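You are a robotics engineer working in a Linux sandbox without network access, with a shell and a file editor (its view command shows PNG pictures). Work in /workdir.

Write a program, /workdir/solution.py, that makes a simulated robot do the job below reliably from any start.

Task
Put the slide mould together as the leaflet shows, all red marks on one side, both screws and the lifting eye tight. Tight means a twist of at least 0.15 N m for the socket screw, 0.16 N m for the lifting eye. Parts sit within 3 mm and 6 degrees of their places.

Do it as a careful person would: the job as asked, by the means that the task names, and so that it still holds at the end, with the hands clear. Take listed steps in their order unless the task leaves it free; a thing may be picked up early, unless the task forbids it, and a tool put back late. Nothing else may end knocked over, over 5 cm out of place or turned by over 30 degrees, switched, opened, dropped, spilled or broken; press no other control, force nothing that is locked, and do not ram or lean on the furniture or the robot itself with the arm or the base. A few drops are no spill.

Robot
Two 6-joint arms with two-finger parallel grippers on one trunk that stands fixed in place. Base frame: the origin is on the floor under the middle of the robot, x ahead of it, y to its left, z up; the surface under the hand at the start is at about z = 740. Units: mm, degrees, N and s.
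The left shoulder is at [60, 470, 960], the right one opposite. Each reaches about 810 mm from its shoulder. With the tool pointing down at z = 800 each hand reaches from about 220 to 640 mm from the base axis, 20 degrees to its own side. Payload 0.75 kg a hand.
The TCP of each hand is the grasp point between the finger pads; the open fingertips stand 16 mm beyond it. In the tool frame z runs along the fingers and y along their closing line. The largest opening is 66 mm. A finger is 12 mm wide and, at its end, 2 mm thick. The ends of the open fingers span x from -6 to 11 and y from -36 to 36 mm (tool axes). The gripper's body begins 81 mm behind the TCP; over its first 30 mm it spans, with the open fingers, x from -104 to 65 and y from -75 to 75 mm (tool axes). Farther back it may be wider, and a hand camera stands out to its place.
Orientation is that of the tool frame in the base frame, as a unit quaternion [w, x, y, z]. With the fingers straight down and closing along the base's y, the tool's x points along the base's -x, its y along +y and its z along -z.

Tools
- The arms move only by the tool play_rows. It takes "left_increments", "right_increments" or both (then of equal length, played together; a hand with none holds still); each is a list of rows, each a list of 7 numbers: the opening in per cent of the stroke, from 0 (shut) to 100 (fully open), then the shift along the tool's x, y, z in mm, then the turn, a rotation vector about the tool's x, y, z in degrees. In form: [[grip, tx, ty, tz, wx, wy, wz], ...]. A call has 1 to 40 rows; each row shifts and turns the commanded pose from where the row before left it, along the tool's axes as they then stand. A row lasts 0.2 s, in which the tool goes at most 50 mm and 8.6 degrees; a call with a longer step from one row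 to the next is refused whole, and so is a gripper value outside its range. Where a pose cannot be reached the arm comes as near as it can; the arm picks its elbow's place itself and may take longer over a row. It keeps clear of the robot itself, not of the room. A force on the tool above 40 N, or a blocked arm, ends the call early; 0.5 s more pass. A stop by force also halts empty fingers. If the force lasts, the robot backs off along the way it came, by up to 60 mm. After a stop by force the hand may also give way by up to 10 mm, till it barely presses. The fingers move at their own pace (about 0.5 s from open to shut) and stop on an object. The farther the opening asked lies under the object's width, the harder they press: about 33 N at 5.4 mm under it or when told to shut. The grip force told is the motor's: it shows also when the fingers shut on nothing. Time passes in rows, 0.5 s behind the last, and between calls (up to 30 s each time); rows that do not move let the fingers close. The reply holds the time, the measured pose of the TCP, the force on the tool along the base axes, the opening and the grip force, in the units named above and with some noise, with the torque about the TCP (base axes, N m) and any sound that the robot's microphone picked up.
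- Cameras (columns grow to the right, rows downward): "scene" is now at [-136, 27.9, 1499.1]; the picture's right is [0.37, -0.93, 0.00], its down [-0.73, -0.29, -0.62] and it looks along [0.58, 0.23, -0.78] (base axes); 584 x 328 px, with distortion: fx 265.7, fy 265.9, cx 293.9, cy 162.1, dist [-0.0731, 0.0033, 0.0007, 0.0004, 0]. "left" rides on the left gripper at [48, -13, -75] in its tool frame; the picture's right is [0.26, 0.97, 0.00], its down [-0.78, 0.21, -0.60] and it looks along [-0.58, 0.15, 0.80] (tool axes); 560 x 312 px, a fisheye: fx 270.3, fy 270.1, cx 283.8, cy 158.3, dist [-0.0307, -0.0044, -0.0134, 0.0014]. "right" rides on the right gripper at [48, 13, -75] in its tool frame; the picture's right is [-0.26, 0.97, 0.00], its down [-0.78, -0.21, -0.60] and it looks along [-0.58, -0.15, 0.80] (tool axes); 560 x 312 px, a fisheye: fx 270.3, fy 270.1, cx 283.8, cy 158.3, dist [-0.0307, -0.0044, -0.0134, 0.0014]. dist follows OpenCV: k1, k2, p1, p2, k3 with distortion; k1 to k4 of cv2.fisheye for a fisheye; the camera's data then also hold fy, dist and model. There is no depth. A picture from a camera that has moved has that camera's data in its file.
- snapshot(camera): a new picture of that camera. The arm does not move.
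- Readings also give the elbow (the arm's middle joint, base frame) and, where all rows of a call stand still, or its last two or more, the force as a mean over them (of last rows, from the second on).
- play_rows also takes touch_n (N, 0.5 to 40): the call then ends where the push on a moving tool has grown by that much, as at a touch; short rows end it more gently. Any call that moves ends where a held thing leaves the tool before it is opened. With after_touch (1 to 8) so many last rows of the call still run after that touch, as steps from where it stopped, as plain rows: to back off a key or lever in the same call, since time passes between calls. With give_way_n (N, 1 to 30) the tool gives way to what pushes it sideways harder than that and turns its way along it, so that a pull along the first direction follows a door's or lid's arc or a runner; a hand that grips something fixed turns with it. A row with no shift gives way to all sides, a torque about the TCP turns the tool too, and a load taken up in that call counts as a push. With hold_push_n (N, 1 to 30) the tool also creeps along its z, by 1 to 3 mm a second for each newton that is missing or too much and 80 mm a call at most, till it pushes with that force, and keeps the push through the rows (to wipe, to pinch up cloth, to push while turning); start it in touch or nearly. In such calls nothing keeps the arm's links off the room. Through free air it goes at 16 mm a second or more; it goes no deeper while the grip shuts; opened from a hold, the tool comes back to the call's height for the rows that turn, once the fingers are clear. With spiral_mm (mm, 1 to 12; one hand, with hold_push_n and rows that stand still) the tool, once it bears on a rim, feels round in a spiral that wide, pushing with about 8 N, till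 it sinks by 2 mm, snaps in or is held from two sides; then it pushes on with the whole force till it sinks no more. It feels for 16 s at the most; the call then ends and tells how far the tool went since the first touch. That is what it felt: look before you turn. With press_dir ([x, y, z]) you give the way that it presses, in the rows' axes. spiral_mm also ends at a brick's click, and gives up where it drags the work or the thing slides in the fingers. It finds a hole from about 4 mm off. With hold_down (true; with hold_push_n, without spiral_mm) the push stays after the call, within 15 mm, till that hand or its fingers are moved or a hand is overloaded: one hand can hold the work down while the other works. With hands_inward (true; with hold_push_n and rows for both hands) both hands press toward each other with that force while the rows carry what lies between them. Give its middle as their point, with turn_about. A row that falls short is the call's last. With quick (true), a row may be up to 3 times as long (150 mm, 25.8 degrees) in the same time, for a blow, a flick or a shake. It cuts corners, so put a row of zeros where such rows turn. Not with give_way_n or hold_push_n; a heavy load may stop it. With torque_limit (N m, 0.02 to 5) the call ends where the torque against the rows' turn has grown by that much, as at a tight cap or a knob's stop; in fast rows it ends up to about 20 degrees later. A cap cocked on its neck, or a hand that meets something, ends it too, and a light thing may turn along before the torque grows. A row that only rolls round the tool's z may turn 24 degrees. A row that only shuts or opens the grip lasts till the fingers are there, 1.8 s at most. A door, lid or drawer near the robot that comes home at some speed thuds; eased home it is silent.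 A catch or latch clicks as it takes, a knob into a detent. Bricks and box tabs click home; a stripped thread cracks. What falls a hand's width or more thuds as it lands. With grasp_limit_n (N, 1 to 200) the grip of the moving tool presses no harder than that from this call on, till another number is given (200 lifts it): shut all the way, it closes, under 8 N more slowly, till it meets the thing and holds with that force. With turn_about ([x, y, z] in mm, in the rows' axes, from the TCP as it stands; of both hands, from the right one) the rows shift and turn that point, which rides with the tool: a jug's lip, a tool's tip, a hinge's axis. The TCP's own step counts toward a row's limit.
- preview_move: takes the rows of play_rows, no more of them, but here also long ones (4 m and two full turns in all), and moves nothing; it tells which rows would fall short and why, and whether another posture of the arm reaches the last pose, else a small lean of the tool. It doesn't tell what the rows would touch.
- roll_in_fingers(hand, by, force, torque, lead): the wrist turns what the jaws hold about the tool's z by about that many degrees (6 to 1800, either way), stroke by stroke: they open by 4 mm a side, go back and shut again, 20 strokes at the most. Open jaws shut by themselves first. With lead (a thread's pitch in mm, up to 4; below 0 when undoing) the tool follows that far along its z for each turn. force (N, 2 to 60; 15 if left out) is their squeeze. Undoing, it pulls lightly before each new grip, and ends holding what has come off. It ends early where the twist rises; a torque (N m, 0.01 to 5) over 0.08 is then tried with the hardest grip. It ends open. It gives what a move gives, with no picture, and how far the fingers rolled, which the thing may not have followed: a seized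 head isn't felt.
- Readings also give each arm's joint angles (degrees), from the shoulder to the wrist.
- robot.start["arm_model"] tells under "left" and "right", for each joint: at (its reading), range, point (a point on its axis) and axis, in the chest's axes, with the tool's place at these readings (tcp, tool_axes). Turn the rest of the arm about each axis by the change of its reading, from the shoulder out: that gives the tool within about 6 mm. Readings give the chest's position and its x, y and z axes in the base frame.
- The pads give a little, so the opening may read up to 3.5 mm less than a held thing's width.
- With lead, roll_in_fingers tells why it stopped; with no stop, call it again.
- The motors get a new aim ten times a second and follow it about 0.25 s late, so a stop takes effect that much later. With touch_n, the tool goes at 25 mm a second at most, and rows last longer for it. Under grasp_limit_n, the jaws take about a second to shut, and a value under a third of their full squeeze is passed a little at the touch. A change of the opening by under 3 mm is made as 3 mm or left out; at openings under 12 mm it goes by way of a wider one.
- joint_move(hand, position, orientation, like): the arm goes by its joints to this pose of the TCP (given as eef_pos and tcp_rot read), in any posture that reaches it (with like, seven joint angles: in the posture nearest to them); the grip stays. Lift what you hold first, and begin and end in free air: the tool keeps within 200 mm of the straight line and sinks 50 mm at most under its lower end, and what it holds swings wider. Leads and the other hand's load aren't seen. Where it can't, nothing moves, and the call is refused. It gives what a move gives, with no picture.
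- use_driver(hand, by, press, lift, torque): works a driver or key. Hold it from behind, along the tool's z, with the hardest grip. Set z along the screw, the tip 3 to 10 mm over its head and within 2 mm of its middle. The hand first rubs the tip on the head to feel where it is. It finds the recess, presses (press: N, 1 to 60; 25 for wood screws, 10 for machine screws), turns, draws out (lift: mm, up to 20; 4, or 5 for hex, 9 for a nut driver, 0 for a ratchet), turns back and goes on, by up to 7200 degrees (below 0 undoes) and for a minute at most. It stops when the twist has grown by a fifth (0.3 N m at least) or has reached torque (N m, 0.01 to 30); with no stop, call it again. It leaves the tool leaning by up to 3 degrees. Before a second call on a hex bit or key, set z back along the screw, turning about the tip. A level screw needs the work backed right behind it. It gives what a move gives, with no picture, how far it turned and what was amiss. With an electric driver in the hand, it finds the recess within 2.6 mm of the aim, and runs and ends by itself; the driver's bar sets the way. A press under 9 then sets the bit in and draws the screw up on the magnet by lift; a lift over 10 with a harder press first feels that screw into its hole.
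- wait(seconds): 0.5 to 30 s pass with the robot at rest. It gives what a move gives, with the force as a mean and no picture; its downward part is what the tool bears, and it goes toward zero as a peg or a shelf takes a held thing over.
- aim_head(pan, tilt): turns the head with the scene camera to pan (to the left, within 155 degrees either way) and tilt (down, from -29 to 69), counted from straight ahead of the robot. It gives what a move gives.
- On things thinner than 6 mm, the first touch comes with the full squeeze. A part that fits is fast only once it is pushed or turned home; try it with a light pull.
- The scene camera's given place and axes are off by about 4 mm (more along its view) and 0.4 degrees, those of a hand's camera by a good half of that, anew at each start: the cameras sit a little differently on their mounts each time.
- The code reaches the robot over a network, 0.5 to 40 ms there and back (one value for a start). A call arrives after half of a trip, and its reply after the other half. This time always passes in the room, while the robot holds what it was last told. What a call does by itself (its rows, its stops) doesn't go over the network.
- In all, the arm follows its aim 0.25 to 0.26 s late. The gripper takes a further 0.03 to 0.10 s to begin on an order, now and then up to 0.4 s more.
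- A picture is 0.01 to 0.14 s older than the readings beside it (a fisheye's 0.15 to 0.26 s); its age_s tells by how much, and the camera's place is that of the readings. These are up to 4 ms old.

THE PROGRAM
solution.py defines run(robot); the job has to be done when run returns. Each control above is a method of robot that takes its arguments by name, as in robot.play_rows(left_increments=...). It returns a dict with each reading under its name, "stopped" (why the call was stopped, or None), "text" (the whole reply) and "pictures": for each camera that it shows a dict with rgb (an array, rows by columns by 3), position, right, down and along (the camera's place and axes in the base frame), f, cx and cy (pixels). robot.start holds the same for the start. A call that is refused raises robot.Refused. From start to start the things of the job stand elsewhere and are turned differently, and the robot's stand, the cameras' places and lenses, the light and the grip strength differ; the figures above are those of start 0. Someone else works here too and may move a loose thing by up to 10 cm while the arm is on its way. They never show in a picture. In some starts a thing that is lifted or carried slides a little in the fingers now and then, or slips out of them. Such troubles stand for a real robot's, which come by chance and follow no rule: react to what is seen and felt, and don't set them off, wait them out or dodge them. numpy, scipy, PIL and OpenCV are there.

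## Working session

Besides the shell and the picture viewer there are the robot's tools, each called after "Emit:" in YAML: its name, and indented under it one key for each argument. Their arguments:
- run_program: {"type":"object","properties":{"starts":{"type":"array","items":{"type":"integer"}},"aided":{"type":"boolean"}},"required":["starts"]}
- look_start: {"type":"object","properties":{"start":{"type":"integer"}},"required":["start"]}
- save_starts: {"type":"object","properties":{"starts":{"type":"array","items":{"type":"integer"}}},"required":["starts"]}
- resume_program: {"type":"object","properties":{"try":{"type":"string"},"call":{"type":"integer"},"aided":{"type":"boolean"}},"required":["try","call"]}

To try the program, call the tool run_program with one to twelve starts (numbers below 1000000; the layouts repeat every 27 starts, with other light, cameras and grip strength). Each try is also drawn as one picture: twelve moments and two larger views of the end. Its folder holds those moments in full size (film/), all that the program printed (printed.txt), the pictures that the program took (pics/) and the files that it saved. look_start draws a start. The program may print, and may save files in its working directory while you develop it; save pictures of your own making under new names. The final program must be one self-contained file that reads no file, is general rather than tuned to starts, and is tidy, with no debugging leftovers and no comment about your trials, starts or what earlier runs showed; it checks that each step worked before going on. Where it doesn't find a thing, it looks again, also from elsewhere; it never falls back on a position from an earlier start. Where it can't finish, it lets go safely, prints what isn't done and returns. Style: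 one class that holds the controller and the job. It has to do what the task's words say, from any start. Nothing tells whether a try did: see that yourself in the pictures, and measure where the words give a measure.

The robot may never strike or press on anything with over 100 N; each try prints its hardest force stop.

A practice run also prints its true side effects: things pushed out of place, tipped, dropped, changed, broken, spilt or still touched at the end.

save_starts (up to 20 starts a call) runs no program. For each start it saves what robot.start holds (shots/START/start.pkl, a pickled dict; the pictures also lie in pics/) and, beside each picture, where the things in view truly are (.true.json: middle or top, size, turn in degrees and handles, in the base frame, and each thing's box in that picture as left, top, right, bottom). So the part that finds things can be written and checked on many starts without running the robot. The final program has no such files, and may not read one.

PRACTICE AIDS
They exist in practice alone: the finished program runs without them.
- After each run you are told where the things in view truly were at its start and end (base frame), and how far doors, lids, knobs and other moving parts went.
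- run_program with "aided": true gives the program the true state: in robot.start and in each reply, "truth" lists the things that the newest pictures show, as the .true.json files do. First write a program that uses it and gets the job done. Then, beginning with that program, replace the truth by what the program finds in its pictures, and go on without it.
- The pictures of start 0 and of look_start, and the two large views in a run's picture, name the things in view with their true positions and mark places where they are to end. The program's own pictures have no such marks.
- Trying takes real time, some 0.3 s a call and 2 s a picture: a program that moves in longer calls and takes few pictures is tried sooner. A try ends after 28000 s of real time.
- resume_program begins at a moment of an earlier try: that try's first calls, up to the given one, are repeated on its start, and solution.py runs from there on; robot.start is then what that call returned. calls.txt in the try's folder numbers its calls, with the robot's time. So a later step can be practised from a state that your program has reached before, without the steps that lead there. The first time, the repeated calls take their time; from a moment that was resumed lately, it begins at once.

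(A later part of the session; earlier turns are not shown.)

```bash
cd /workdir; cat src/f_job.py | sed -n 520,1000p
```

```text
        nominal = seat.place @ flat(0, 0, 0, yaw_of(part.place) * seat.spins) if seat else part.place
        spread = (0.7, 0.7, 4, 0, 0, 0) if kind.round else (2, 2, 4, 2, 2, 2) if kind.large else (0.7, 0.7, 4, 1, 1, 15)
        starts = [frame(height * Z) for height in (np.arange(-seat.thread, seat.entry + 5, 4.5) if seat else [0, 4])]
        starts += [frame((4 * way, 0, 3.3), turn(-2.2 * way * Y)) for way in (-1, 1) if kind.large]
        starts += [start @ flat(0, 0, 0, yaw) for start in starts for yaw in range(30, 180, 30) if part.name == 'eye']
        point = carry(part.pose, kind.crown)

        def offers(arm, again):
            tool = self.tool(arm)
            close = [moved(tool, (*back, 0, 0, 0)) for back in ((0, 0, 0), (0, 0, -30), (40, 0, -40), (90, 0, -60))]
            far = viewpoints(arm, point, 240 if kind.large else 180, (0, -20, 20, 40), (80, -80) if again else (0, 80, -80))
            return far if again or np.linalg.norm(tool[:3, 3] - point) > 130 else close + far

        for again in (False, True):
            view = self.look_at(self.arms, lambda arm: offers(arm, again), [part])
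            under = self.pose_under(view, part)
            pose = under @ nominal
            fits = [self.measure(view, part, pose @ start, 2.5, spread) for start in starts]
            if max(found.score for found in fits) < 0.5:
                fits += self.leanings(view, part, under)
            found = max(fits, key=lambda found: found.score - 0.003 * abs((found.pose - under @ part.place)[2, 3]))
            self.note_fit('seated', view, part, found)  #D
            self.log('  lies', step_between(pose, found.pose), coloured(view, kind, found.pose))  #D
            sure = found.score > (0.45 if part.name == 'pin' else kind.sure - 0.05)
            if sure and coloured(view, kind, found.pose) and (found.pose - pose)[2, 3] > -9:
                part.place = inverse(under) @ found.pose
                self.settle(carrier, under)
                return True
        return False

    def make_out(self, washer):
        """Looks for a washer round its noted place on the bright top plate, and else all over that; tells whether it is there.

        It shows only from aside, and not against the glare, so that it may take several sides."""
        point, rays = washer.pose[:3, 3], []
        asides = [aside for aside in grid(*[np.arange(-15, 15.1, 2.5)] * 2, 0).reshape(-1, 3) if np.linalg.norm(aside) < 16]

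        def offers(arm):
            tools = viewpoints(arm, point, 160, (15, 25, 35, 5, -15, -30, 45), (0, 80, -80, 150, -150, 40))
            return [tool for tool in tools for ray in [carry(tool, arm.mount[:3, 3]) - point]
                    if 35 < angle_between(ray, Z) < 52 + 6 * len(rays) and all(angle_between(ray, other) > 30 for other in rays)]

        while len(rays) < 4:
            try:
                view = self.look_at(self.arms, offers, [washer])
            except RuntimeError:
                break
            rays.append(view.pose[:3, 3] - point)
            self.settle(self.base, self.pose_under(view, washer))
            tops = heights_of([body for body in self.standing(washer) if body.kind.large], self.wall)
            starts = [shifted(washer.pose, aside) for aside in asides]
            starts = [start for start in starts if np.mean(np.abs(tops[cells_of(carry(start, washer.kind.rim))] - start[2, 3]) < 2) > 0.6]
            fits = [self.measure(view, washer, start, 1.2, (1.5, 1.5, 0, 0, 0, 0)) for start in starts]
            for found in fits:
                found.merit = found.score + 0.05 * washer.searches * (np.linalg.norm(found.pose[:3, 3] - point) < 4)
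                found.merit -= 0.004 * np.linalg.norm((found.pose - washer.pose)[:3, 3]) + (found.seen[0] < 22)
            if max((found.merit for found in fits), default=0) < 0.52 and len(washer.tried) < 4:
                fits = [guess for guess in self.guesses(view, washer, square(point, 130)) if guess.on is self.base]
                for found in fits:
                    found.merit = max(found.score, self.measure(view, washer, found.pose, 1.2).score - 0.1) - 0.03
            found = max(fits, key=lambda found: found.merit, default=None)
            found and self.note_fit('seated', view, washer, found)  #D
            if found and found.merit >= 0.52:
                washer.goal and self.log('  lies', step_between(self.base.pose @ washer.goal.place, found.pose))  #D
                self.adopt(washer, Record(on=self.base, pose=found.pose))
                return True
        return False

    def weigh_up(self, view, arm):
        """Tells whether a picture shows how the part lies in the fingers: as gripped, unless it has clearly slid since."""
        part, pivot, tool = arm.part, frame(arm.grasp.middle), view.pose @ inverse(arm.mount)
        others = [new_body(thing.shape, inverse(tool) @ thing.pose) for thing in self.near(tool[:3, 3])]
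        bare = Record(**{**vars(view), 'pose': arm.mount, 'screens': view.screens[:1]})
        best = None
        for pitch, roll, aside, up, doubt in WASHER_SLIPS if part.name == 'washer' else SLIPS:
            start = pivot @ frame(axes=turn((roll, pitch, 0))) @ inverse(pivot) @ arm.gripped @ frame((aside, 0, up))
            origin = start if part.name == 'washer' else pivot
            found = fit(bare, [new_body(part.shape, start)], origin, part.kind.slack, doubt, others)
            margin = 0.04 + 0.06 * (part.name == 'eye') + 0.08 * (up > 0 and not arm.bumped)
            if best is None or found.score > best.score + margin and sum(found.seen) > min(25, 0.75 * sum(best.seen)):
                best = Record(score=found.score, pose=found.pose @ inverse(origin) @ start, seen=found.seen, slid=bool(best))
            if best.score > (0.88 if part.name == 'washer' or arm.bumped else 0.7):
                break
        self.note_hold(bare, arm, best)  #D
        seen = best.score > (0.62 if part.name == 'washer' else part.kind.sure) and sum(best.seen) >= 8
        if seen:
            arm.hold = best.pose
            if best.slid or part.kind.large:
                arm.gripped = best.pose
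        view.screens[1:] = [new_body(part.shape, inverse(arm.mount) @ arm.hold)]
        return seen

    # ------------------------------------------------------------ getting to know the place

    def overlook(self):
        """A picture from the head, with both arms out of the way."""
        for arm in self.arms:
            self.park(arm)
        return new_view(self.call('snapshot', camera='scene')['pictures']['scene'])

    def memorise(self):
        """Keeps a picture from the head, with the places of the things, against which a dropped part will stand out."""
        self.before = Record(view=self.overlook(), poses=[thing.pose for thing in self.things])
        return True

    def newcomers(self, near):
        """The places at which the head's last picture shows something new that isn't accounted for; the likeliest first."""
        if not self.before:
            return []
        known = [new_body(thing.shape, pose) for thing, then in zip(self.things, self.before.poses)
                 if then is None or thing.pose is None or np.abs(spread_over(thing.pose - then, thing.kind.points)).max() > 4
                 for pose in (then, thing.pose) if pose is not None]
        places = grid(np.arange(*self.area[:2], CELL), np.arange(*self.area[2:], CELL), 0).reshape(-1, 3)
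        places[:, 2] = heights_of(self.standing(), self.wall)[cells_of(places)] + 6
        places = places[(self.wall[cells_of(places)] == 0) & past_trunk(self.scene, places)]
        local = carry(inverse(self.scene.pose), places)
        pixels, found = project(self.scene, local), []
        for weight, pixel in changes(self.scene, self.before.view, known):
            hits = np.flatnonzero(np.linalg.norm(pixels - pixel, axis=1) < 1.5)
            if len(hits):
                place = places[hits[local[hits, 2].argmin()]] - 6 * Z
                found.append((np.log(weight) - np.linalg.norm((place - near)[:2]) / 300, place))
        self.log('  newcomers', [(round(float(rank), 1), place.round().tolist()) for rank, place in found])  #D
        return [place for _, place in sorted(found, key=lambda pair: -pair[0])[:3]]

    def survey(self):
        """Finds the large things, and what else is in the way, in a picture from the head."""
        view = self.scene = self.overlook()
        large = [thing for thing in self.things[:5] if thing.on is None]
        if self.calibrated:
            steady = [body for thing in large if thing.pose is not None for body in [thing] + self.riders(thing)]
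            found = fit(view, steady, view.pose, (6, 6, 8, 0.5, 0.5, 0.5), 12)
            view.pose = view.pose @ inverse(found.pose) @ view.pose
            self.log('scene camera', found.scores)  #D
        for thing in large:
            if thing.pose is not None and (propped(thing, thing.pose) or self.measure(view, thing, thing.pose, 3).score > 0.55):
                continue
            thing.last = thing.last if thing.pose is None else thing.pose
            best = self.guesses(view, thing, TABLE_AREA)[0]
            if best.score > 0.45 and not best.on:
                self.settle(thing, best.pose)
        self.chart()

    def chart(self):
        """Notes what the head's last picture shows besides the table and the known things."""
        wide, self.clutter = table_map(self.scene, self.standing())
        if not self.ready:
            self.offside, self.wall = wide, back_wall(wide)

    def first_sight(self, view, thing):
        """Finds a large thing in a picture from a hand whose place is as yet some degrees and centimetres off."""
        best = None
        for pose in spot(view, self.marks(thing, 0), new_ground(square(thing.pose[:3, 3], 45)),
                         yaw_of(thing.pose) + np.arange(-9, 10, 3), 3, 2):
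            ray = view.pose[:3, 3] - pose[:3, 3]
            for height in (0, -14, 14):
                found = self.measure(view, thing, shifted(pose, ray / ray[2] * height), 10)
                again = self.measure(view, thing, found.pose, 10) if found.score < 0.75 else found
                best = max([found, again] + [best] * bool(best), key=lambda guess: guess.score)
                if best.score > 0.75:
                    return best
        return best

    def calibrate_arms(self):
        """Looks at the large things from several sides with each hand, to learn where the arms truly point."""
        sightings = []
        for arm in self.arms:
            self.look(arm)
            own = []
            for name, tilt, roll in SURVEY[arm.name] + [(name, tilt - 10, roll + 35) for name, tilt, roll in SURVEY[arm.name]]:
                thing = self.thing(name)
                if thing.pose is None or len(own) == 6:
                    continue
                tilts = tilt + np.array([0, 10, -10, 20, -20, 30, 40])
                try:
                    view = self.look_at([arm], lambda arm: viewpoints(arm, thing.pose[:3, 3], 260, tilts, [roll], 885), [thing])
                except RuntimeError:
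                    continue
                found = self.first_sight(view, thing)
                self.note_fit('first', view, thing, found)  #D
                if found.score > 0.62:
                    own.append(new_sighting(arm, self.joints(arm), view, thing, found))
            if len(own) < 3:
                raise RuntimeError(f'the {arm.name} hand sees too little to find its bearings')
            sightings += own
        guesses = {thing.name: thing.pose for thing in self.standing()}
        while True:
            places, misfits = calibrate(self.arms, sightings, guesses)
            self.log('misfits', misfits)  #D
            if misfits.max() < 2.5 or len(sightings) <= 8:
                break
            sightings.pop(misfits.argmax())
        for name, pose in places.items():
            self.settle(self.thing(name), pose)
        self.calibrated = True
        self.note_calibration()  #D

    def confirm(self, part, pose, hunches):
        """Looks closely, from two sides, at a place where a part may lie; tells whether it does.

        What looks most like the part, in whatever pose, is added to the hunches."""
        kind, found = part.kind, []
        for rolls in ((0, 80, -80), (-70, 70, 130, -130, 20)):
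            point = middle_of(part, pose)
            try:
                view = self.look_over(self.arms, new_body(part.shape, pose), point, 250 if kind.large else 190, rolls)
            except RuntimeError:
                break
            guesses = self.guesses(view, part, square(point, 20 if found else 35), 4)
            hunches += sorted(guesses, key=lambda guess: -guess.score - guess.colour)[:1]
            likely = [guess for guess in guesses
                      if guess.score > kind.sure + (-0.08 if found else 0.03) and credible(kind, guess, kind.plain)]
            if not likely or found and np.linalg.norm(middle_of(part, likely[0].pose) - point) > 12:
                return False
            found.append((likely[0].score - angle_between(view.pose[:3, 3] - point, Z) / 150, likely[0]))
            pose = likely[0].pose
        if found:
            self.adopt(part, max(found, key=lambda pair: pair[0])[1])
        return bool(found)

    def locate(self, part):
        """Looks for a part where the head sees something new, where it last was, and else all over the table.

        Tells whether it is found. If it shows only in no known pose, it is dragged to where it may lie flat."""
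        tried, hunches, rolls = [], [], np.roll((0, 80, -80), part.searches)

        def follow(view, area, most):
            for guess in self.guesses(view, part, area, 10):
                point = middle_of(part, guess.pose)
                near = min(np.linalg.norm((point - arm.root[:3, 3])[:2]) for arm in self.arms) < 770
                inside = point[1] < self.area[3] and (point[0] > TRUNK_FRONT + 18 or guess.score > 0.65) or part.kind.large
                fresh = all(np.linalg.norm(point - other) > 25 or guess.score > score + 0.15 for other, score in tried)
                likely = guess.score > max(0.55 - guess.colour, 0.28 * (view.fisheye or bool(guess.on)))
                if most and near and inside and fresh and likely and credible(part.kind, guess, part.kind.plain / 2):
                    tried.append((point, guess.score))
                    most -= 1
                    if part.kind.large and part.last is not None and guess.score > 0.78:
                        self.adopt(part, guess)
                    if part.pose is not None or self.confirm(part, guess.pose, hunches):
                        return True
            return False

        def search(point, distance):
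            try:
                view = self.look_over(self.arms, new_body(SHAPES['insert'], frame(point + 70 * Z * part.kind.large)), point, distance, rolls)
            except RuntimeError:
                return False
            return follow(view, square(point, distance / 2), 2)

        def weight(hunch):
            point = middle_of(part, hunch.pose)
            new = any(np.linalg.norm((point - place)[:2]) < (80 if part.kind.large else 25) for place in news)
            cornered = beside[cells_of(point)] > TABLE + 5 and point[0] > TRUNK_FRONT + 18
            return hunch.score + hunch.colour + (0.3 if new else 0 if cornered else -1) - np.linalg.norm((point - last)[:2]) / 2000

        if part.last is None:
            return follow(self.scene, self.area, 5) or any(search(point, 340) for point in SWEEP)
        last = np.r_[part.last[:2, 3], TABLE]
        tops = [carry(thing.pose, (x, 0, max([22] + [rider.place[2, 3] for rider in self.riders(thing)])))
                for thing in (self.base, self.rack) for x in (-65, 65) if thing.pose is not None and not part.kind.large]
        tops, sweep = (sorted(points, key=lambda point: np.linalg.norm(point - last)) for points in (tops, SWEEP))
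        news, beside = self.newcomers(last), new_room(self.standing(), 0 * self.wall, self.clutter).far
        if (part.kind.large and follow(self.scene, self.area, 1)
                or any(self.confirm(part, frame(place) @ part.kind.rests[0], hunches) for place in news) or search(last, 300)
                or any(search(point, 190) for point in tops if np.linalg.norm(point - last) < 160)
                or follow(self.scene, self.area, 5) or any(search(point, 340) for point in sweep)):
            return True
        hunch = max(hunches, key=weight, default=None)
        hunch and self.log('  hunch', weight(hunch), hunch.score, hunch.colour, middle_of(part, hunch.pose))  #D
        if hunch and weight(hunch) > 0.85 and part.kind.grasps:
            self.adopt(part, hunch)
            self.drag(part, 25)
        return False

    def find(self, thing):
        """Finds a lost thing: in a place into which it may have dropped, or else on the table."""
        def distance(home):
            return np.linalg.norm((home.on.pose @ home.place - thing.last)[:2, 3])

        if thing.searches < SEARCHES:
            for home in sorted((home for home in thing.homes if distance(home) < 120), key=distance):
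                self.lodge(thing, home)
                if self.inspect(thing):
                    return
                thing.on = thing.seat = thing.pose = None
            self.survey()
        if thing.pose is None and (thing.searches == SEARCHES or not self.locate(thing)):
            thing.searches = min(SEARCHES, thing.searches + 1)
            raise RuntimeError(f'the {thing.name} is nowhere to be seen')
        thing.searches = 0
        self.chart()

    # ------------------------------------------------------------ taking and putting

    def plan(self, part, seat):
        """The next hop of a part on its way to its seat. Where the way is risky, more places on the table are tried."""
        kind, room = part.kind, self.room(part)
        goal = self.base.pose @ seat.place
        on_rib = part.name == 'washer' and part.on is self.rack and part.place[2, 3] > self.rack.kind.decks[0] + 4
        routes = []
        for spacing in (30, 10):
            stations = [new_station(spins_of(part.pose, spacing // 2) if kind.round else [part.pose], part.seat)]
            stations += stations_for(kind, part.pose, self.arms, room, spacing)
            if part.name == 'eye':
                stations += [new_station([pose], EYE_STAND) for pose in spins_of(self.base.pose @ EYE_STAND.place)]
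            stations.append(new_station(spins_of(goal, spacing // 2) if seat.spins else [goal], seat))
            routes += [route for route in best_routes(kind, self.arms, room, stations) if (route.grasp.short > 0) == on_rib]
            if any(route.cost < RISKY for route in routes):
                break
        if not routes:
            if not part.seat and not (part.on and part.name in ('pin', 'screw') and part.pose[2, 2] > 0.9):
                self.drag(part)
            raise RuntimeError(f'there is no way to take the {part.name} to its place')
        route = min(routes, key=lambda route: route.cost + 12 * part.tried.count((route.arm.name, route.number)))
        self.note_route(part, route)  #D
        return route

    def come_down(self, arm, part, grasp, tool):
        """Lowers the open fingers round a part, and does it again if they come to rest too far off."""
        for again in range(3):
            if again:
                self.line(arm, raised(self.tool(arm), 14), 5, free=False)
            if grasp.resting:
                self.close_in(arm, raised(tool, 5), 0.7)
                self.sink(arm, tool[2, 3] - 2.5)
            else:
                self.line(arm, tool, 6)
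            if grasp.resting and (self.tool(arm) - tool)[2, 3] < -1 and part.name != 'washer':
                self.sink(arm, tool[2, 3] - 7)
            error = (self.tool(arm) - tool)[:3, 3]
            self.log('  at grasp', error)  #D
            level = part.kind.large or (error[2] < 5.5 if grasp.resting else -1.8 < error[2] < 2.2)
            if level and abs(error @ unit(tool[:3, 0] * (1, 1, 0))) < 2.5:
                break
        if error[2] > (5.5 if grasp.resting else 3.5) + min(3, len(part.tried) - 1 + 2 * (part.name == 'eye')):
            raise RuntimeError(f'the fingers did not get down to the {part.name}')
        if grasp.resting and part.name != 'washer':
            self.sync(arm)
            self.sink(arm, self.tool(arm)[2, 3] - 2)

    def take(self, part, route):
        """Picks a part up. Gives False if it has been moved, so that the plan no longer holds."""
        arm, grasp = route.arm, route.grasp
        spin, planned = inverse(part.pose) @ route.start, route.start @ grasp.pose
        top = carry(route.start, part.kind.points)[:, 2].max()
        clear = max(25, top - carry(planned, TIPS)[:, 2].min() + 9)
        arm.opening = grasp.opening
        backs = [(90, 0, -95), (60, 0, -130), (0, 0, -100)] if part.kind.large else [(0, 0, -HOVER), (30, 0, -HOVER - 20)]
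        offers = [moved(planned, (*back, 0, 0, 0)) for back in backs] + [raised(planned, HOVER + 25), raised(planned, 150)]
        offers += viewpoints(arm, middle_of(part), 220 if part.kind.large else 150, (0, 20, -20, 40), (0, 80, -80))
        offers = [offer for offer in offers if angle_between(carry(offer, arm.mount[:3, 3]) - middle_of(part), Z) < 58]
        part.tried.append((arm.name, route.number))
        before, view = part.pose, self.look_at([arm], lambda arm: offers, [part])
        close = self.keep_up_with(view, arm, part.on or part)
        if part.on and not (close and self.sight(view, part)) and not self.inspect(part):
            self.uproot(part)
            raise RuntimeError(f'the {part.name} is not where it was')
        if part.kind.round and abs(before[2, 2]) > 0.9:
            spin = flat(0, 0, 0, yaw_of(inverse(part.pose) @ route.start))
        tool = part.pose @ spin @ grasp.pose
        if np.linalg.norm(tool[:3, 3] - planned[:3, 3]) > 12 or np.linalg.norm(step_between(planned, tool)[3:]) > 10:
            part.tried.clear()
            return False
        if np.linalg.norm((self.tool(arm) - tool)[:2, 3]) > 12 or np.linalg.norm(step_between(self.tool(arm), tool)[3:]) > 12:
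            self.travel(arm, raised(tool, max(clear, min(70, 0.8 * (self.tool(arm) - tool)[2, 3]))))
        self.line(arm, raised(tool, clear), 10)
        view = self.look(arm)
        seen = self.track(view, part.on or part, widely=False) and (not part.on or self.sight(view, part))
        if not seen and close and len(part.tried) < 2:
            return False
        self.seize(part, route, part.pose @ spin)
        part.tried.clear()
        return True

    def seize(self, part, route, pose):
        """Shuts the fingers on the part under them, lifts it, and sees how it hangs."""
        arm, grasp = route.arm, route.grasp
        self.come_down(arm, part, grasp, pose @ grasp.pose)
        width = self.pinch(arm) if grasp.resting and part.name == 'washer' else self.grip(arm, 0)
        self.log('  shut', width, 'of', grasp.width)  #D
        if not (-2.5 if part.name == 'insert' else -4) < width - grasp.width < 2.5:
            self.grip(arm, grasp.opening)
            raise RuntimeError(f'the fingers did not close on the {part.name} as they should')
        meant = raised(pose @ grasp.pose, (self.tool(arm) - pose @ grasp.pose)[2, 3] * grasp.resting)
        offset = carry(inverse(self.tool(arm)) @ meant, grasp.middle) - grasp.middle
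        arm.hold = arm.gripped = frame(offset * (1, 0, 1)) @ inverse(grasp.held)
        arm.part, arm.route, arm.grasp, arm.bumped = part, route, grasp, False
        height, on_table = lift_from(part.seat), part.on is None and not propped(part, part.pose)
        self.uproot(part)
        part.stuck, part.felt, part.turned = False, False, 0.0
        arm.load = load_of(part.kind, arm.hold)
        if part.kind.mass > 0.5 and on_table:
            self.draw_in(arm)
        foot = self.tool(arm)
        self.rise(arm, height)
        self.check_grip(arm)
        seen = self.weigh_up(self.look(arm), arm)
        on_edge = part.name == 'washer' and grasp.resting and abs(arm.hold[0, 3] - PAD) > 6 and len(part.tried) < 3
        if on_edge or part.kind.large and not (seen and self.hangs_well(arm, width)):
            arm.load = None
            self.line(arm, foot, 4, free=False)
            self.grip(arm, grasp.opening)
            self.miss(arm)

    def hangs_well(self, arm, width):
        """Tells whether a large part hangs as it was gripped, and has not prised the fingers open. Less will do after some tries."""
        tilt, prised = angle_between((arm.grasp.held @ arm.hold)[:3, 2], Z), self.reading(arm, 'opening') - width
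        self.log('  hangs', tilt, prised)  #D
        return tilt < 7 and prised < 1 if len(arm.part.tried) < 4 else tilt < 13

    def draw_in(self, arm):
        """Slides a gripped part over the table to where the shoulder can lift it."""
        tool = self.tool(arm)
        shift = best_slide(arm, self.room(), tool)
        self.log('  strain', strain(arm, tool, arm.load), 'slide', shift)  #D
        if shift.any():
            load, arm.load = arm.load, None
            try:
                self.line(arm, shifted(tool, shift), 6, free=False)
            finally:
                arm.load = load if arm.part else None
            self.log('  slid', (self.tool(arm) - tool)[:3, 3], strain(arm, self.tool(arm), load))  #D

    def check_grip(self, arm):
        if self.reading(arm, 'opening') < 0.4 * arm.grasp.width:
            self.miss(arm)

    def let_go(self, arm, pose, seat=None):
        """Opens the fingers on a part that has come to rest at a pose, and rises clear of it."""
        part, grasp = arm.part, arm.grasp
        top = carry(pose, part.kind.points)[:, 2].max() - carry(self.tool(arm), TIPS)[:, 2].min()
        arm.part = arm.load = None
        if seat:
            self.lodge(part, Record(on=self.base, place=inverse(self.base.pose) @ pose, seat=seat))
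        else:
            self.settle(part, pose)
        self.grip(arm, grasp.width + 4 if seat and seat.tight else grasp.opening)
        self.rise(arm, max(45, top + 15))

    def set_down(self, arm, pose):
        """Puts the held part on the table."""
        tool = raised(pose @ inverse(arm.hold), arm.grasp.short)
        self.travel(arm, raised(tool, 30))
        self.check_grip(arm)
        self.line(arm, raised(tool, 12), 8)
        arm.load = None
        tall = carry(tool, TIPS)[:, 2].min() > TABLE + 12 and not arm.part.kind.large
        for depth in (-3, -7, -11, -15) if tall else [0.5 if arm.grasp.short else -1.5]:
            self.line(arm, raised(tool, depth), 4, free=False)
            if (self.tool(arm) - tool)[2, 3] > depth + 2:
                break
        shift = (self.tool(arm) @ arm.hold - pose)[:3, 3]
        self.log('  set down', shift)  #D
        self.let_go(arm, shifted(pose, shift * (1, 1, 0)))

    def lay_down(self, arm):
        """Lowers the held part till it rests on whatever is under it, and lets go."""
        tool, arm.load = self.tool(arm), None
        height = headroom(self.room().near, tool @ arm.hold, arm.part.kind.points)
        self.line(arm, raised(tool, -height - 3), 5, free=False, touch_n=8)
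        self.let_go(arm, self.tool(arm) @ arm.hold)

    def line_up(self, arm, seat, place):
        """Brings the held part just over its seat, by sight. Gives the pose that it is to come to."""
        part = arm.part
        above = raised(self.base.pose @ place @ inverse(arm.hold), seat.entry + 18)
        ahead, aside = unit(above[:3, 0] * (1, 1, 0)), unit(above[:3, 1] * (1, 1, 0))
        steps = [100 * ahead, 110 * aside, -110 * aside, 70 * ahead + 70 * aside, 70 * ahead - 70 * aside]
        offers = [shifted(above, step + 12 * Z) for step in steps]
        if not part.name.endswith('plate'):
            offers = [above, raised(above, 15), raised(above, 35), shifted(above, 40 * ahead + 30 * Z)]
        if part.kind.mass > 0.5:
            lowest = solve(arm, raised(above, 12))[0][1] + 0.3
            if strain(arm, above, arm.load) > LIFTABLE - 0.5:
                lowest = max(lowest, self.joints(arm)[1] + arm.zeros[1] + 0.3)
            offers = [raised(offer, height) for height in (0, 25, 50, 75) for offer in offers + [shifted(above, -110 * ahead)]]
            offers = [offer for offer in offers if solve(arm, within_reach(arm, offer))[0][1] < lowest
                      or strain(arm, np.array([offer, above]), arm.load).max() < LIFTABLE - 0.2]
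        before, sights = self.base.pose, [self.base] + self.riders(self.base)
        if part.name in ('washer', 'screw'):
            offers = [shifted(offer, -back * ahead) for offer in offers[:2] for back in (11, 25, 40)] + offers
```

```bash
cd /workdir; cat src/f_job.py | sed -n 1000,1260p
```

```text
            offers = [shifted(offer, -back * ahead) for offer in offers[:2] for back in (11, 25, 40)] + offers
            sights = [new_body(SHAPES['screw hole'], self.base.pose @ frame((*place[:2, 3], 65)))]
        view = self.look_at([arm], lambda arm: offers, sights)
        self.check_grip(arm)
        self.weigh_up(view, arm)
        close = self.keep_up_with(view, arm, self.base)
        goal = self.base.pose @ place
        if not close or np.linalg.norm((self.base.pose - before)[:2, 3]) > 15:
            if not np.isfinite(grasp_costs(arm, self.room(), goal[None], arm.grasp, seat, True)[0]):
                raise RuntimeError('the base has been moved')
            self.travel(arm, raised(goal @ inverse(arm.hold), seat.entry + 30))
            view = self.look(arm)
            self.track(view, self.base, widely=False)
            goal = self.base.pose @ place
        if part.name in ('washer', 'screw'):
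            return self.centred(view, goal, TABLE + (63 if part.name == 'washer' else 63.8))
        if np.linalg.norm((self.tool(arm) @ arm.hold - goal)[:2, 3]) > 12:
            self.line(arm, raised(goal @ inverse(arm.hold), seat.entry + 30), 12)
            self.line(arm, raised(goal @ inverse(arm.hold), seat.entry + 14), 8)
            self.weigh_up(self.look(arm), arm)
        return goal

    def centred(self, view, goal, level):
        """A pose over a screw hole, moved to where a picture shows the dark opening that plate and washer leave."""
        rim = frame((*goal[:2, 3], level))
        found = fit(view, [new_body(SHAPES['screw hole'], rim)], rim, (1.5, 1.5, 0, 0, 0, 0), 1.5)
        self.log('  centred', found.score, found.seen, (found.pose - rim)[:2, 3])  #D
        self.note_hole(view, found)  #D
        return shifted(goal, (found.pose - rim)[:3, 3]) if found.score > 0.4 and found.seen[0] >= 9 else goal

    def close_in(self, arm, tool, within):
        """Comes down to a pose in free air, and again with a corrected aim till it is within so many mm sideways.

        Every joint takes a run-up, so that its friction acts the same way each time."""
        end, top = joint_path(arm, [tool, raised(tool, 9)])
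        way = np.where(end < top, -1, 1) * np.maximum(np.abs(end - top), RUN_UP)
        self.line(arm, pose_at(arm, end - way), 8)
        end, light = end - arm.zeros, not arm.load or strain(arm, tool, arm.load) < LIFTABLE - 0.3
        aim = end - lag_at(arm, end, way)
        for again in range(4 if light else 1):
            if light:
                self.steer(arm, end - way - lag_at(arm, end, -way))
            self.steer(arm, aim)
            self.log('  closing in', (self.tool(arm) - tool)[:3, 3])  #D
            if np.linalg.norm((self.tool(arm) - tool)[:3, 3] * (1, 1, 0.3)) < within + 0.1 * again:
                break
            aim = aim + (end - self.joints(arm)).clip(-1, 1) * (0.7 if again else 1)

    def bear_down(self, arm, tool):
        """Goes down to a pose at which a heavy part rests, so that the arm no longer carries it."""
        load, arm.load = arm.load, None
        try:
            self.line(arm, raised(tool, -2.5), 3, free=False)
        finally:
            arm.load = load if arm.part else None

    def rock_in(self, arm, goal, tool):
        """Lowers the core, and shifts it about till both of its tabs drop into their notches. Tells whether they did."""
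        self.bear_down(arm, tool)
        for shift in ROCKING:
            gap = (self.tool(arm) - tool)[2, 3]
            self.log('  lowered to', 0, (self.tool(arm) - tool)[:3, 3], self.reading(arm, 'ft_force'))  #D
            if gap < 2.2:
                break
            aside = shifted(tool, goal[:3, :3] @ shift)
            self.sync(arm)
            self.line(arm, raised(aside, gap + 1), 2.5, free=False)
            self.bear_down(arm, aside)
        return (self.tool(arm) - tool)[2, 3] < 2.2

    def lower(self, arm, seat, goal, astray, searching):
        """Lowers the held part into its seat; tells whether it got there.

        A screw first catches its washer if that lies astray. searching: it feels for the way at the rim."""
        part, tool, last = arm.part, goal @ inverse(arm.hold), max(seat.short, arm.grasp.short)
        if solve(arm, tool)[1] < 1:
            raise RuntimeError(f'the {part.name} cannot be put in as it now hangs')
        if not seat.entry:
            self.close_in(arm, raised(tool, last + 0.8), 0.4)
            self.grip(arm, arm.grasp.width + 0.8)
            return True
        dragging = np.linalg.norm(astray) > 1.7
        self.close_in(arm, shifted(tool, astray * (0.85 if dragging else 0.4) + (seat.entry + 3) * Z), 1.0 if part.kind.large else 0.5)
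        self.log('  over seat', step_between(goal, self.tool(arm) @ arm.hold))  #D
        arm.bumped, lag = True, self.joints(arm) - arm.aim
        if part.name == 'core':
            return self.rock_in(arm, goal, tool)
        if dragging:
            self.sink(arm, tool[2, 3] + seat.entry - 3.5, lag)
            self.log('  caught', astray, (self.tool(arm) - tool)[:3, 3])  #D
            self.line(arm, shifted(tool, -0.6 * unit(astray) + (seat.entry - 3) * Z), 2, free=False)
            self.log('  dragged', (self.tool(arm) - tool)[:3, 3])  #D
            lag = None
        plug = part.name.endswith('plug')
        for depth in [*np.arange(seat.entry - 7, last + 2, -10), last]:
            at_rim = (self.tool(arm) - tool)[2, 3] > seat.entry - 2
            if not depth and part.kind.large:
                self.bear_down(arm, tool)
            elif lag is None:
                self.line(arm, raised(tool, depth or -2.5), 3, free=False)
            else:
                self.sink(arm, tool[2, 3] + min(depth or -2, seat.entry - 6) - 2.5 * plug, lag)
            self.log('  lowered to', depth, (self.tool(arm) - tool)[:3, 3], self.reading(arm, 'ft_force'))  #D
            limit = min(depth + min(3.5, 0.4 * seat.entry), seat.entry - 2.2) - plug
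            if (self.tool(arm) - tool)[2, 3] > limit and (searching or not at_rim):
                self.seek(arm, 8)
                lag = None
            gap = (self.tool(arm) - tool)[:3, 3]
            self.log('  then', gap)  #D
            if gap[2] > limit or np.hypot(*gap[:2]) > 6:
                return part.name.endswith('plate') and gap[2] < seat.entry - 9
            if gap[2] < last + 1:
                break
            tool = shifted(tool, gap * (1, 1, 0))
        return part.name != 'eye' or self.stands(arm, goal)

    def stands(self, arm, goal):
        """Looks whether the held part is upright in its hole, and has not just given way in the fingers."""
        self.weigh_up(self.look(arm), arm)
        pose = self.tool(arm) @ arm.hold
        gap = (pose - goal)[:3, 3]
        self.log('  stands', gap, angle_between(pose[:3, 2], Z))  #D
        return angle_between(pose[:3, 2], Z) < 7 and np.hypot(*gap[:2]) < 5 and gap[2] < 3

    def washers_under(self, seat):
        return [thing for thing in self.things
                if thing.name == 'washer' and thing.goal and seat.thread and (thing.goal.place == seat.place)[:2].all()]

    def straying(self, washer, look):
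        """How far a washer lies from its hole. A screw's tip can draw it back from nearby."""
        seen = not look or self.inspect(washer)
        astray = (washer.pose - self.base.pose @ washer.goal.place)[:3, 3] * (1, 1, 0)
        if not seen or np.linalg.norm(astray) > 9:
            washer.done = False
            raise RuntimeError('the washer has been pushed aside')
        return astray

    def put_in(self, arm, seat, pose):
        """Puts the held part into a seat on the base. The eye gets its first turn there, so that it stands."""
        part, place = arm.part, seat.place @ flat(0, 0, 0, yaw_of(inverse(self.base.pose) @ pose) * seat.spins)
        part.homes.append(Record(on=self.base, place=place, seat=seat))
        for count, peck in enumerate([None] * 3 if part.kind.large else PECKS + [None] * 2):
            astray = sum((self.straying(washer, count > 0) for washer in self.washers_under(seat)), np.zeros(3))
            if seat.spins and solve(arm, self.base.pose @ place @ inverse(arm.hold))[1] < 6:
                places = spins_of(place)
                tools = self.base.pose @ places @ inverse(arm.hold)
                place = places[tool_costs(arm, self.room(), tools, arm.grasp.snug, lift_from(seat), seat.tight).argmin()]
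            goal = self.line_up(arm, seat, place)
            aside = turn(Z * heading(self.tool(arm)[:3, 0])) @ (*(peck or (0, 0)), 0)
            if self.lower(arm, seat, shifted(goal, aside), astray, searching=peck is None):
                break
            self.rise(arm, max(15, seat.entry + 18 - (self.tool(arm) @ arm.hold - goal)[2, 3]))
        else:
            raise RuntimeError(f'the {part.name} does not go in')
        if seat.thread and part.name == 'eye':
            start = self.tool(arm)
            foot = (goal[:3, 3] + carry(start, arm.hold[:3, 3])) / 2
            self.glide(arm, first_stroke(arm, self.room(), raised(start, -2), foot), free=False)
            part.turned = -turn_of(self.tool(arm) @ inverse(start))[2] % 360
            self.log('  first stroke', part.turned, (self.tool(arm) @ arm.hold - goal)[:3, 3])  #D
            goal = goal @ flat(0, 0, 0, -part.turned)
        part.felt = True
        self.let_go(arm, goal, seat)

    # ------------------------------------------------------------ tightening, pressing and checking

    def feel_along(self, arm, path, strokes):
        """Turns what the fingers hold step by step, till it stays behind and so forces them apart.

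        Gives how far it did that (far below zero if they slid off it), and the least opening."""
        least = self.reading(arm, 'opening')
        for aim in self.ahead_of_lag(arm, path)[0]:
            self.steer(arm, aim)
            opening = self.reading(arm, 'opening')
            least = max(min(least, opening), strokes.narrowest)
            self.note_feel(arm)  #D
            if not -5 < opening - least < strokes.forced or arm.aim is not aim:
                break
        return opening - least, least

    def tighten(self, part):
        """Turns a screw or the eye, which stands in its thread, stroke by stroke. Tells whether it got tight.

        It is tight when its flats force the jaws apart, which takes well over the twist that is asked for."""
        seat, room, eye = part.seat, self.room(part), part.name == 'eye'
        foot = carry(self.base.pose, seat.place[:3, 3])
        plans = [plan for plan in (strokes_at(arm, room, foot, eye) for arm in self.arms) if plan]
        if not plans:
            raise RuntimeError(f'there is no room to turn the {part.name}')
        strokes = min(plans, key=lambda plan: plan.cost)
        arm, facing, shift, sag = strokes.arm, heading(part.pose[:3, 1]), np.zeros(3), 0.0
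        self.log('STROKES', arm.name, strokes.cost, strokes.lean, len(strokes.poses))  #D

        def next_stroke():
            poses = [shifted(pose, shift + Z * max(0, strokes.fall - part.turned / 360 * PITCH)) for pose in strokes.poses]
            askew = [abs((heading(pose[:3, 1]) - facing + 90) % 180 - 90) * eye for pose in poses[:max(1, len(poses) - 2)]]
            return poses[next((index for index, angle in enumerate(askew) if angle < 5.5), int(np.argmin(askew))):]

        def drawn_from(pose):
            """How far the shut fingers are from a pose, along their closing line and in height."""
            error, across = (self.tool(arm) - pose)[:3, 3], unit(pose[:3, 1] * (1, 1, 0))
            return (error @ across * across + error * Z).clip(-3, 3)

        arm.opening = strokes.opening + 6
        self.travel(arm, raised(next_stroke()[0], 40))
        if not self.track(self.look(arm), self.base, widely=False):
            self.keep_up_with(self.look(arm), arm, self.base)
            raise RuntimeError('the base has been moved')
        shift = (carry(self.base.pose, seat.place[:3, 3]) - foot) * (1, 1, 0)
        self.line(arm, next_stroke()[0], 6, free=False)
        full, stop, proofs, misses = 360 * seat.thread / PITCH, None, 0, 0
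        for _ in range(int(2 * full / (10 * len(strokes.poses))) + 8):
            poses = next_stroke()
            aims = [raised(pose, -sag) for pose in poses]
            self.grip(arm, strokes.opening)
            self.glide(arm, way_back(arm, self.tool(arm), aims), free=False)
            width = self.grip(arm, 0)
            start, errors, forced = self.joints(arm), [drawn_from(poses[0])], 0.0
            if not -4 < width - strokes.width < 4:
                misses, shift = misses + 1, shift - Z
                if misses > 3 or eye:
                    raise RuntimeError(f'the fingers lost the {part.name} while turning it')
            elif stop and eye or part.turned > strokes.loose * full:
                forced, least = self.feel_along(arm, joint_path(arm, aims[1:]), strokes)
                if forced <= -5:
                    shift[2] = max(-2, shift[2] - 0.6)
                elif not eye and least > 11.3 and part.turned > full + 300:
                    shift[2] = min(2, shift[2] + 0.6)
            else:
                stop = self.glide(arm, joint_path(arm, aims[1:]), free=False, **({'torque_limit': 0.3} if eye else {}))
            angle = sweep_of(arm, start, self.joints(arm))
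            part.turned += angle
            facing = heading(self.tool(arm)[:3, 1]) + 3.5 * max(0, self.reading(arm, 'opening') - width) * eye
            part.place = seat.place @ flat(0, 0, -min(seat.thread, part.turned / 360 * PITCH), facing - 90 - yaw_of(self.base.pose))
            self.settle(self.base, self.base.pose)
            error = np.mean(errors + [drawn_from(poses[-1])] * (angle > 10 * len(poses) - 15), 0)
            shift, sag = shift + 0.7 * error * (1, 1, 0), np.clip(sag + 0.6 * error[2], -4, 4)
            self.note_stroke(arm, part, part.turned, angle, width, stop, poses, forced, error, shift, sag)  #D
            proofs += forced >= strokes.forced
            if proofs == strokes.proofs:
                break
        self.grip(arm, strokes.opening)
        self.rise(arm, 45)
        return proofs == strokes.proofs

    def poise(self, part, points, height, shift=(0, 0, 0)):
        """Brings the tips of the shut fingers over the best of some points of a part, the earlier the better.

        The part may stand that much higher, and be shifted. Gives the arm, and its pose with the tips just at the point."""
        tools = np.array([pose @ new_grasp((0, 0, 0), 0, lean, 0, 0, depth=0).pose
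                          for point in points for lean in (0, -15, 15, -30, 30) for pose in spins_of(frame(point))])
        room, offers = self.room(part), []
        for arm in self.arms:
            turns = np.array([np.linalg.norm(step_between(self.tool(arm), tool)[3:]) for tool in tools])
            costs = np.max([tool_costs(arm, room, frame(step + 2 * Z) @ tools, finger_points(0), 30) for step in (0, shift)], 0)
            costs += turns / 60 + 8 * (1 + tools[:, 2, 2]) + 2 * arm.parked + np.arange(len(tools)) // 120
            offers.append((costs.min(), arm, tools[costs.argmin()]))
        cost, arm, tool = min(offers, key=lambda offer: offer[0])
        if not np.isfinite(cost):
            return None, None
        arm.opening = 0
```

```bash
cd /workdir; cat src/f_job.py | sed -n 1260,1510p; grep -B2 -A14 "in colours" /tmp/mock3/out.txt | head -40
```

```text
        arm.opening = 0
        self.travel(arm, raised(tool, height + 25))
        self.line(arm, raised(tool, height + 10), 5)
        return arm, tool

    def ease_off(self, arm):
        """Lifts the tips of the shut fingers off what they press on."""
        tool = self.tool(arm)
        self.line(arm, raised(tool, 10), 4, free=False)
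        self.line(arm, raised(tool, 45), 10)
        arm.opening = 40

    def press(self, part):
        """Pushes a part down into its seat. Gives how far over that it is felt to be then."""
        home = self.base.pose @ part.seat.place
        height = (part.pose - home)[2, 3]
        arm, tool = self.poise(part, [carry(home, part.kind.crown)], max(0, height))
        if arm:
            self.line(arm, raised(tool, -12), 3, free=False)
            self.log('  pressed', (self.tool(arm) - tool)[:3, 3], self.reading(arm, 'ft_force'))  #D
            height = (self.tool(arm) - tool)[2, 3]
            self.ease_off(arm)
        return height

    def slide(self, part, shift, height=0):
        """Draws a part along under the fingertips; it may stand that much higher than noted. Tells whether there was room."""
        middle = middle_of(part)
        points = np.vstack([middle, carry(part.pose, part.kind.marks[0][0][2][:30])])
        points[:, 2] = heights_of([part], self.wall)[cells_of(points)]
        points[0, 2] = max(points[0, 2], middle[2])
        points = sorted(points[points[:, 2] > TABLE], key=lambda point: np.linalg.norm((point - middle)[:2]))
        arm, tool = self.poise(part, points, height, shift)
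        if arm:
            self.close_in(arm, raised(tool, height + 4), 1)
            start, lag = self.tool(arm), self.joints(arm) - arm.aim
            aims = joint_path(arm, straight(arm, start, shifted(start, shift + 2.5 * unit(shift)), 4)) - arm.zeros - lag
            self.play(arm, [arm.aim] * int(10 + height / 2) + list(aims), 2, hold_push_n=6 + 12 * part.kind.mass, press_dir=self.down(arm))
            self.log('  slid', shift, (self.tool(arm) - tool)[:3, 3], self.reading(arm, 'ft_force'))  #D
            self.adopt(part, Record(on=part.on, pose=shifted(part.pose, (self.tool(arm) - tool)[:3, 3] * (1, 1, 0))))
            self.ease_off(arm)
        return bool(arm)

    def drag(self, part, height=0):
        """Draws a part that cannot be gripped or made out where it lies toward open table. It then has to be found anew."""
        room, rim, middle = self.room(part), carry(part.pose, part.kind.rim), middle_of(part)

        def remoteness(shift):
            barred = np.mean([room.near[cells_of(rim + share * shift)] > rim[:, 2] + 2 for share in (0.3, 0.65, 1)])
            return 300 * barred + np.linalg.norm(middle + shift - TABLE_MIDDLE) / 3 - min(40, room.free[cells_of(rim + shift)].mean())

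        try:
            shifts = sorted((turn(Z * angle) @ X * length for angle in range(0, 360, 15) for length in (30, 55)), key=remoteness)
            any(self.slide(part, shift, height) for shift in shifts[:8])
        finally:
            self.uproot(part)
            part.homes = []

    def finish(self, part):
        """Sees to it that a part in its seat is home there and tight; else it is stuck, and has to be put in anew."""
        def height():
            if not self.inspect(part):
                self.uproot(part)
                raise RuntimeError(f'the {part.name} is not in its place')
            ends = part.kind.points if part.kind.large else [(0, 0, 0)]
            return (carry(part.place, ends) - carry(seat.place, ends))[:, 2].max() - 0.7 * part.kind.large

        seat, felt, part.felt = part.seat, part.felt, False
        gap = 0.0 if felt and seat.thread else height()
        for _ in range(3 if part.name == 'washer' else 0):
            astray = (part.pose - self.base.pose @ seat.place)[:3, 3]
            if 3.5 < np.linalg.norm(astray) < 30 and abs(astray[2]) < 3 and self.slide(part, -astray * (1, 1, 0)):
                gap = height()
        off = step_between(seat.place, part.place)
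        if seat.thread:
            tight = gap < 4 and self.tighten(part)
            gap = 0.0 if tight and part.turned / 360 * PITCH > 0.8 * seat.thread else height() + seat.thread
            part.done = tight and gap < 2
            part.stuck = gap > 2 and (part.turned < 360 or not tight)
        else:
            askew = np.hypot(*off[:2]) > 4.5 if part.name == 'washer' else abs(off[1]) + 1.54 * abs(off[5]) > 2.3
            if part.name in ('washer', 'core') and askew:
                gap = np.inf
            elif part.name != 'washer' and (gap > 2 or part.name.endswith('plug')):
                pressed, seen = self.press(part), height()
                gap = pressed if part.name.endswith('plug') else min(pressed, seen)
            part.done = gap < 2.5 or part.name == 'washer' and not askew
            part.stuck = not part.done
        if part.done and part.name != 'washer':
            part.place = seat.place @ flat(0, 0, -seat.thread, yaw_of(part.place) * seat.spins)
            self.settle(self.base, self.base.pose)
        self.note_done(part, gap)  #D

    # ------------------------------------------------------------ the whole job

    def hop(self, part):
        """Takes a part one hop toward its goal; tells whether it is seen to be home there."""
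        seat, route = part.goal, next((arm.route for arm in self.arms if arm.part is part), None)
        if not route:
            for thing in [self.base] + [home.on for home in part.homes] + [part.on, part]:
                if thing and thing.pose is None:
                    self.find(thing)
            if part.seat is not seat or part.stuck:
                if part.kind.mass > 0.5:
                    self.survey()
                if len(part.tried) in (5, 10) and part.on is None and not part.kind.large:
                    part.tried.append(None)
                    self.drag(part)
                    return False
                route = self.plan(part, seat)
                for washer in self.washers_under(seat) if route.seat and part.seat is not seat else []:
                    washer.done = False
                    self.persist(self.hop, washer)
                if not self.take(part, route):
                    return False
        if route and route.seat:
            self.put_in(route.arm, route.seat, route.end)
        elif route:
            self.set_down(route.arm, route.end)
        if part.seat is seat:
            self.finish(part)
        return part.done

    def put_aside(self, arm):
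        """Puts the held part on the table, where there is room and strength for that."""
        kind, room = arm.part.kind, self.room()
        if headroom(room.near, self.tool(arm) @ arm.hold, kind.points) < 15:
            self.rise(arm, 20)
        tool, out = self.tool(arm), distance_from(arm.root[:3, 3])
        least = out(tool[None, :3, 3])[0] - 30 if strain(arm, tool, arm.load) > LIFTABLE + 0.3 else 0
        stations = table_stations(kind, room, kind.rests, [distance_from(tool[:3, 3])])
        if carry(arm.route.start, kind.points)[:, 2].min() < TABLE + 2 and kind.large:
            stations.append(new_station([arm.route.start], cost=4))
        offers = [(cost + station.cost, pose) for station in stations if out(station.poses[:1, :3, 3])[0] > least
                  for cost, pose in zip(grasp_costs(arm, room, station.poses, arm.grasp, None, True), station.poses)]
        cost, pose = min(offers, key=lambda offer: offer[0], default=(np.inf, None))
        if np.isfinite(cost):
            self.set_down(arm, pose)

    def recover(self):
        """After a mishap, empties the hands if that can be done well, and lifts them clear."""
        for arm in self.arms:
            if arm.part:
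                arm.load = load_of(arm.part.kind, arm.hold)
                self.check_grip(arm)
                self.put_aside(arm)
            elif not arm.parked and clearance(arm, self.room(), self.tool(arm)[None], bulk(arm))[0] < 45:
                self.grip(arm, max(arm.opening, min(STROKE, self.reading(arm, 'opening') + 6)))
                self.rise(arm, 50)

    def persist(self, step, *details):
        """Repeats a step, with a recovery after each mishap, till it tells that it is done."""
        trouble = None
        for _ in range(TRIES):
            try:
                if trouble:
                    self.recover()
                trouble = None
                if step(*details):
                    return
            except Exception as error:
                trouble = error
                self.log('TROUBLE', trouble)  #D
        raise RuntimeError(trouble or 'a part could not be put in its place')

    def assemble(self, name, seat):
        """Brings the nearest part of that name into its seat, by as many hops and tries as it takes."""
        def remoteness(part):
            return min(np.linalg.norm((part.pose - arm.root)[:2, 3]) for arm in self.arms) if part.pose is not None else 999

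        part = min((thing for thing in self.things if thing.name == name and not thing.done), key=remoteness)
        part.goal = seat
        if part.pose is not None:
            self.persist(self.memorise)
        self.persist(self.hop, part)

    def fetch_early(self, part):
        """Moves a part to a free place if it lies on another, or if the grown mould would bar the way to it.

        Tells whether all is well."""
        if part.pose is None and part.last is None:
            return True
        if part.pose is None:
            self.find(part)
        kind, left = part.kind, self.arms[0].root[:3, 3]
        top = new_body(SHAPES['top plate'], self.base.pose @ dict(STEPS)['top plate'].place)
        rooms = self.room(part), self.room(part, [top])
        places = table_stations(kind, rooms[1], kind.rests[:1], [distance_from(left, least=430)])
        places = [pose for place in places if place.cost < 2 for pose in place.poses]
        if not places:
            return True
        stations = [new_station(spins_of(part.pose) if kind.round else [part.pose]), new_station(places)]
        now, later = (min(best_routes(kind, self.arms, room, stations), key=lambda route: route.cost, default=None)
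                      for room in rooms)
        if not now or later and later.cost < now.cost + 12 and not part.on:
            return True
        self.note_route(part, now)  #D
        if self.take(part, now):
            self.set_down(now.arm, now.end)
        return False

    def get_ready(self):
        self.call('aim_head', pan=5, tilt=55)
        self.survey()
        self.calibrate_arms()
        self.survey()
        leftmost = max(carry(thing.pose, thing.kind.points)[:, 1].max() for thing in self.standing())
        self.area = (*TABLE_AREA[:3], leftmost - 20)
        key = self.guesses(self.scene, self.thing('key rest'), (TABLE_AREA[0], 420, *self.area[2:]), 5)[0]
        if key.score > 0.55 and not key.on:
            self.settle(self.thing('key rest'), key.pose)
        found = [self.locate(thing) for thing in self.things[:8] if thing.pose is None]
        self.chart()
        if all(found):
            self.offside |= cv2.dilate(self.clutter.astype(np.uint8), disc(8)) > 0
        self.ready, self.before = True, Record(view=self.scene, poses=[thing.pose for thing in self.things])
        self.note_world()  #D
        for name in ('bush', 'eye'):
            self.persist(self.fetch_early, self.thing(name))

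    def leave_off(self):
        """Lets go of whatever is held, and takes both hands clear."""
        for attempt in range(4):
            try:
                for arm in self.arms:
                    if arm.part and attempt:
                        self.lay_down(arm)
                self.recover()
                if not any(arm.part for arm in self.arms):
                    for arm in self.arms:
                        self.park(arm)
                    return
            except Exception as trouble:
                print(f'While taking the hands clear: {trouble}.')

    def run(self):
        steps = list(STEPS)
        try:
            self.get_ready()
            while steps:
                self.assemble(*steps[0])
                steps.pop(0)
            print('The mould is put together.')
        except Exception as trouble:
            self.log('TROUBLE', trouble)  #D
            print(f'Stopped: {trouble}. Not done: {", ".join(name for name, _ in steps)}.')
        self.leave_off()


def run(robot):
    MouldJob(robot).run()
    poses = np.array([come_to_rest(tops, kind, pose) for pose in poses[np.argsort(-colours(poses))[:250]]] or [thing.last])
                                                                                   ~~~~~~~^^^^^^^
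  File "/workdir/src/f_job.py", line 438, in colours
    return (colour_scores(view, shown, new_ground(area, blind=self.hidden), poses)
            ~~~~~~~~~~~~~^^^^^^^^^^^^^^^^^^^^^^^^^^^^^^^^^^^^^^^^^^^^^^^^^^^^^^^^^
  File "/workdir/src/c_vision.py", line 159, in colour_scores
    scores += weight * (sample(view, view.colours[colour] * clear, there) * shown).mean(1)
                        ~~~~~~^^^^^^^^^^^^^^^^^^^^^^^^^^^^^^^^^^^^^^^^^^^
  File "/workdir/src/c_vision.py", line 94, in sample
    return cv2.remap(image, pixels[..., 0], pixels[..., 1], cv2.INTER_LINEAR) * in_picture(view, pixels, 1)
           ~~~~~~~~~^^^^^^^^^^^^^^^^^^^^^^^^^^^^^^^^^^^^^^^^^^^^^^^^^^^^^^^^^
cv2.error: OpenCV(4.12.0) /io/opencv/modules/imgproc/src/imgwarp.cpp:1713: error: (-215:Assertion failed) dst.cols < SHRT_MAX && dst.rows < SHRT_MAX && src.cols < SHRT_MAX && src.rows < SHRT_MAX in function 'remap'


709 scene camera [0.73 0.88 0.67 0.81 0.73 0.98 0.97 0.49 0.66 0.66 0.77 0.72 0.77 0.77]
709   guesses top plate scene (495,371 103 e49 c83) (496,372 103 e47 c82) (451,141 2 e57 c60) (486,365 109 e32 c66) (460,336 125 e18 c72) dT [-1.9 -2.1] yaw 0 tilt 0 foot 0(0)
709   guesses cavity plate scene (420,468 -77 e41 c62) (414,489 -66 e32 c68) (412,469 -81 e21 c75) (413,494 -68 e32 c60) (418,458 -78 e24 c66) dT [67.  52.8] yaw -5 tilt 4 foot 110(25)
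--
    poses = np.array([come_to_rest(tops, kind, pose) for pose in poses[np.argsort(-colours(poses))[:250]]] or [thing.last])
                                                                                   ~~~~~~~^^^^^^^
  File "/workdir/src/f_job.py", line 438, in colours
    return (colour_scores(view, shown, new_ground(area, blind=self.hidden), poses)
            ~~~~~~~~~~~~~^^^^^^^^^^^^^^^^^^^^^^^^^^^^^^^^^^^^^^^^^^^^^^^^^^^^^^^^^
  File "/workdir/src/c_vision.py", line 159, in colour_scores
    scores += weight * (sample(view, view.colours[colour] * clear, there) * shown).mean(1)
                        ~~~~~~^^^^^^^^^^^^^^^^^^^^^^^^^^^^^^^^^^^^^^^^^^^
  File "/workdir/src/c_vision.py", line 94, in sample
    return cv2.remap(image, pixels[..., 0], pixels[..., 1], cv2.INTER_LINEAR) * in_picture(view, pixels, 1)
           ~~~~~~~~~^^^^^^^^^^^^^^^^^^^^^^^^^^^^^^^^^^^^^^^^^^^^^^^^^^^^^^^^^
cv2.error: OpenCV(4.12.0) /io/opencv/modules/imgproc/src/imgwarp.cpp:1713: error: (-215:Assertion failed) dst.cols < SHRT_MAX && dst.rows < SHRT_MAX && src.cols < SHRT_MAX && src.rows < SHRT_MAX in function 'remap'


747 scene camera [0.73 0.88 0.68 0.81 0.72 0.98 0.97 0.5  0.66 0.66 0.76 0.72 0.77 0.77]
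747   guesses top plate scene (495,371 103 e49 c83) (496,371 103 e48 c83) (451,141 2 e57 c61) (486,365 109 e32 c66) (460,336 125 e18 c72) dT [-1.9 -2.3] yaw 0 tilt 0 foot 0(0)
747   guesses cavity plate scene (423,470 -77 e44 c62) (414,490 -67 e32 c68) (412,470 -79 e21 c75) (413,494 -68 e32 c61) (418,458 -78 e23 c67) dT [69.1 54.5] yaw -6 tilt 4 foot 110(23)
--
    poses = np.array([come_to_rest(tops, kind, pose) for pose in poses[np.argsort(-colours(poses))[:250]]] or [thing.last])
                                                                                   ~~~~~~~^^^^^^^
  File "/workdir/src/f_job.py", line 438, in colours
    return (colour_scores(view, shown, new_ground(area, blind=self.hidden), poses)
```

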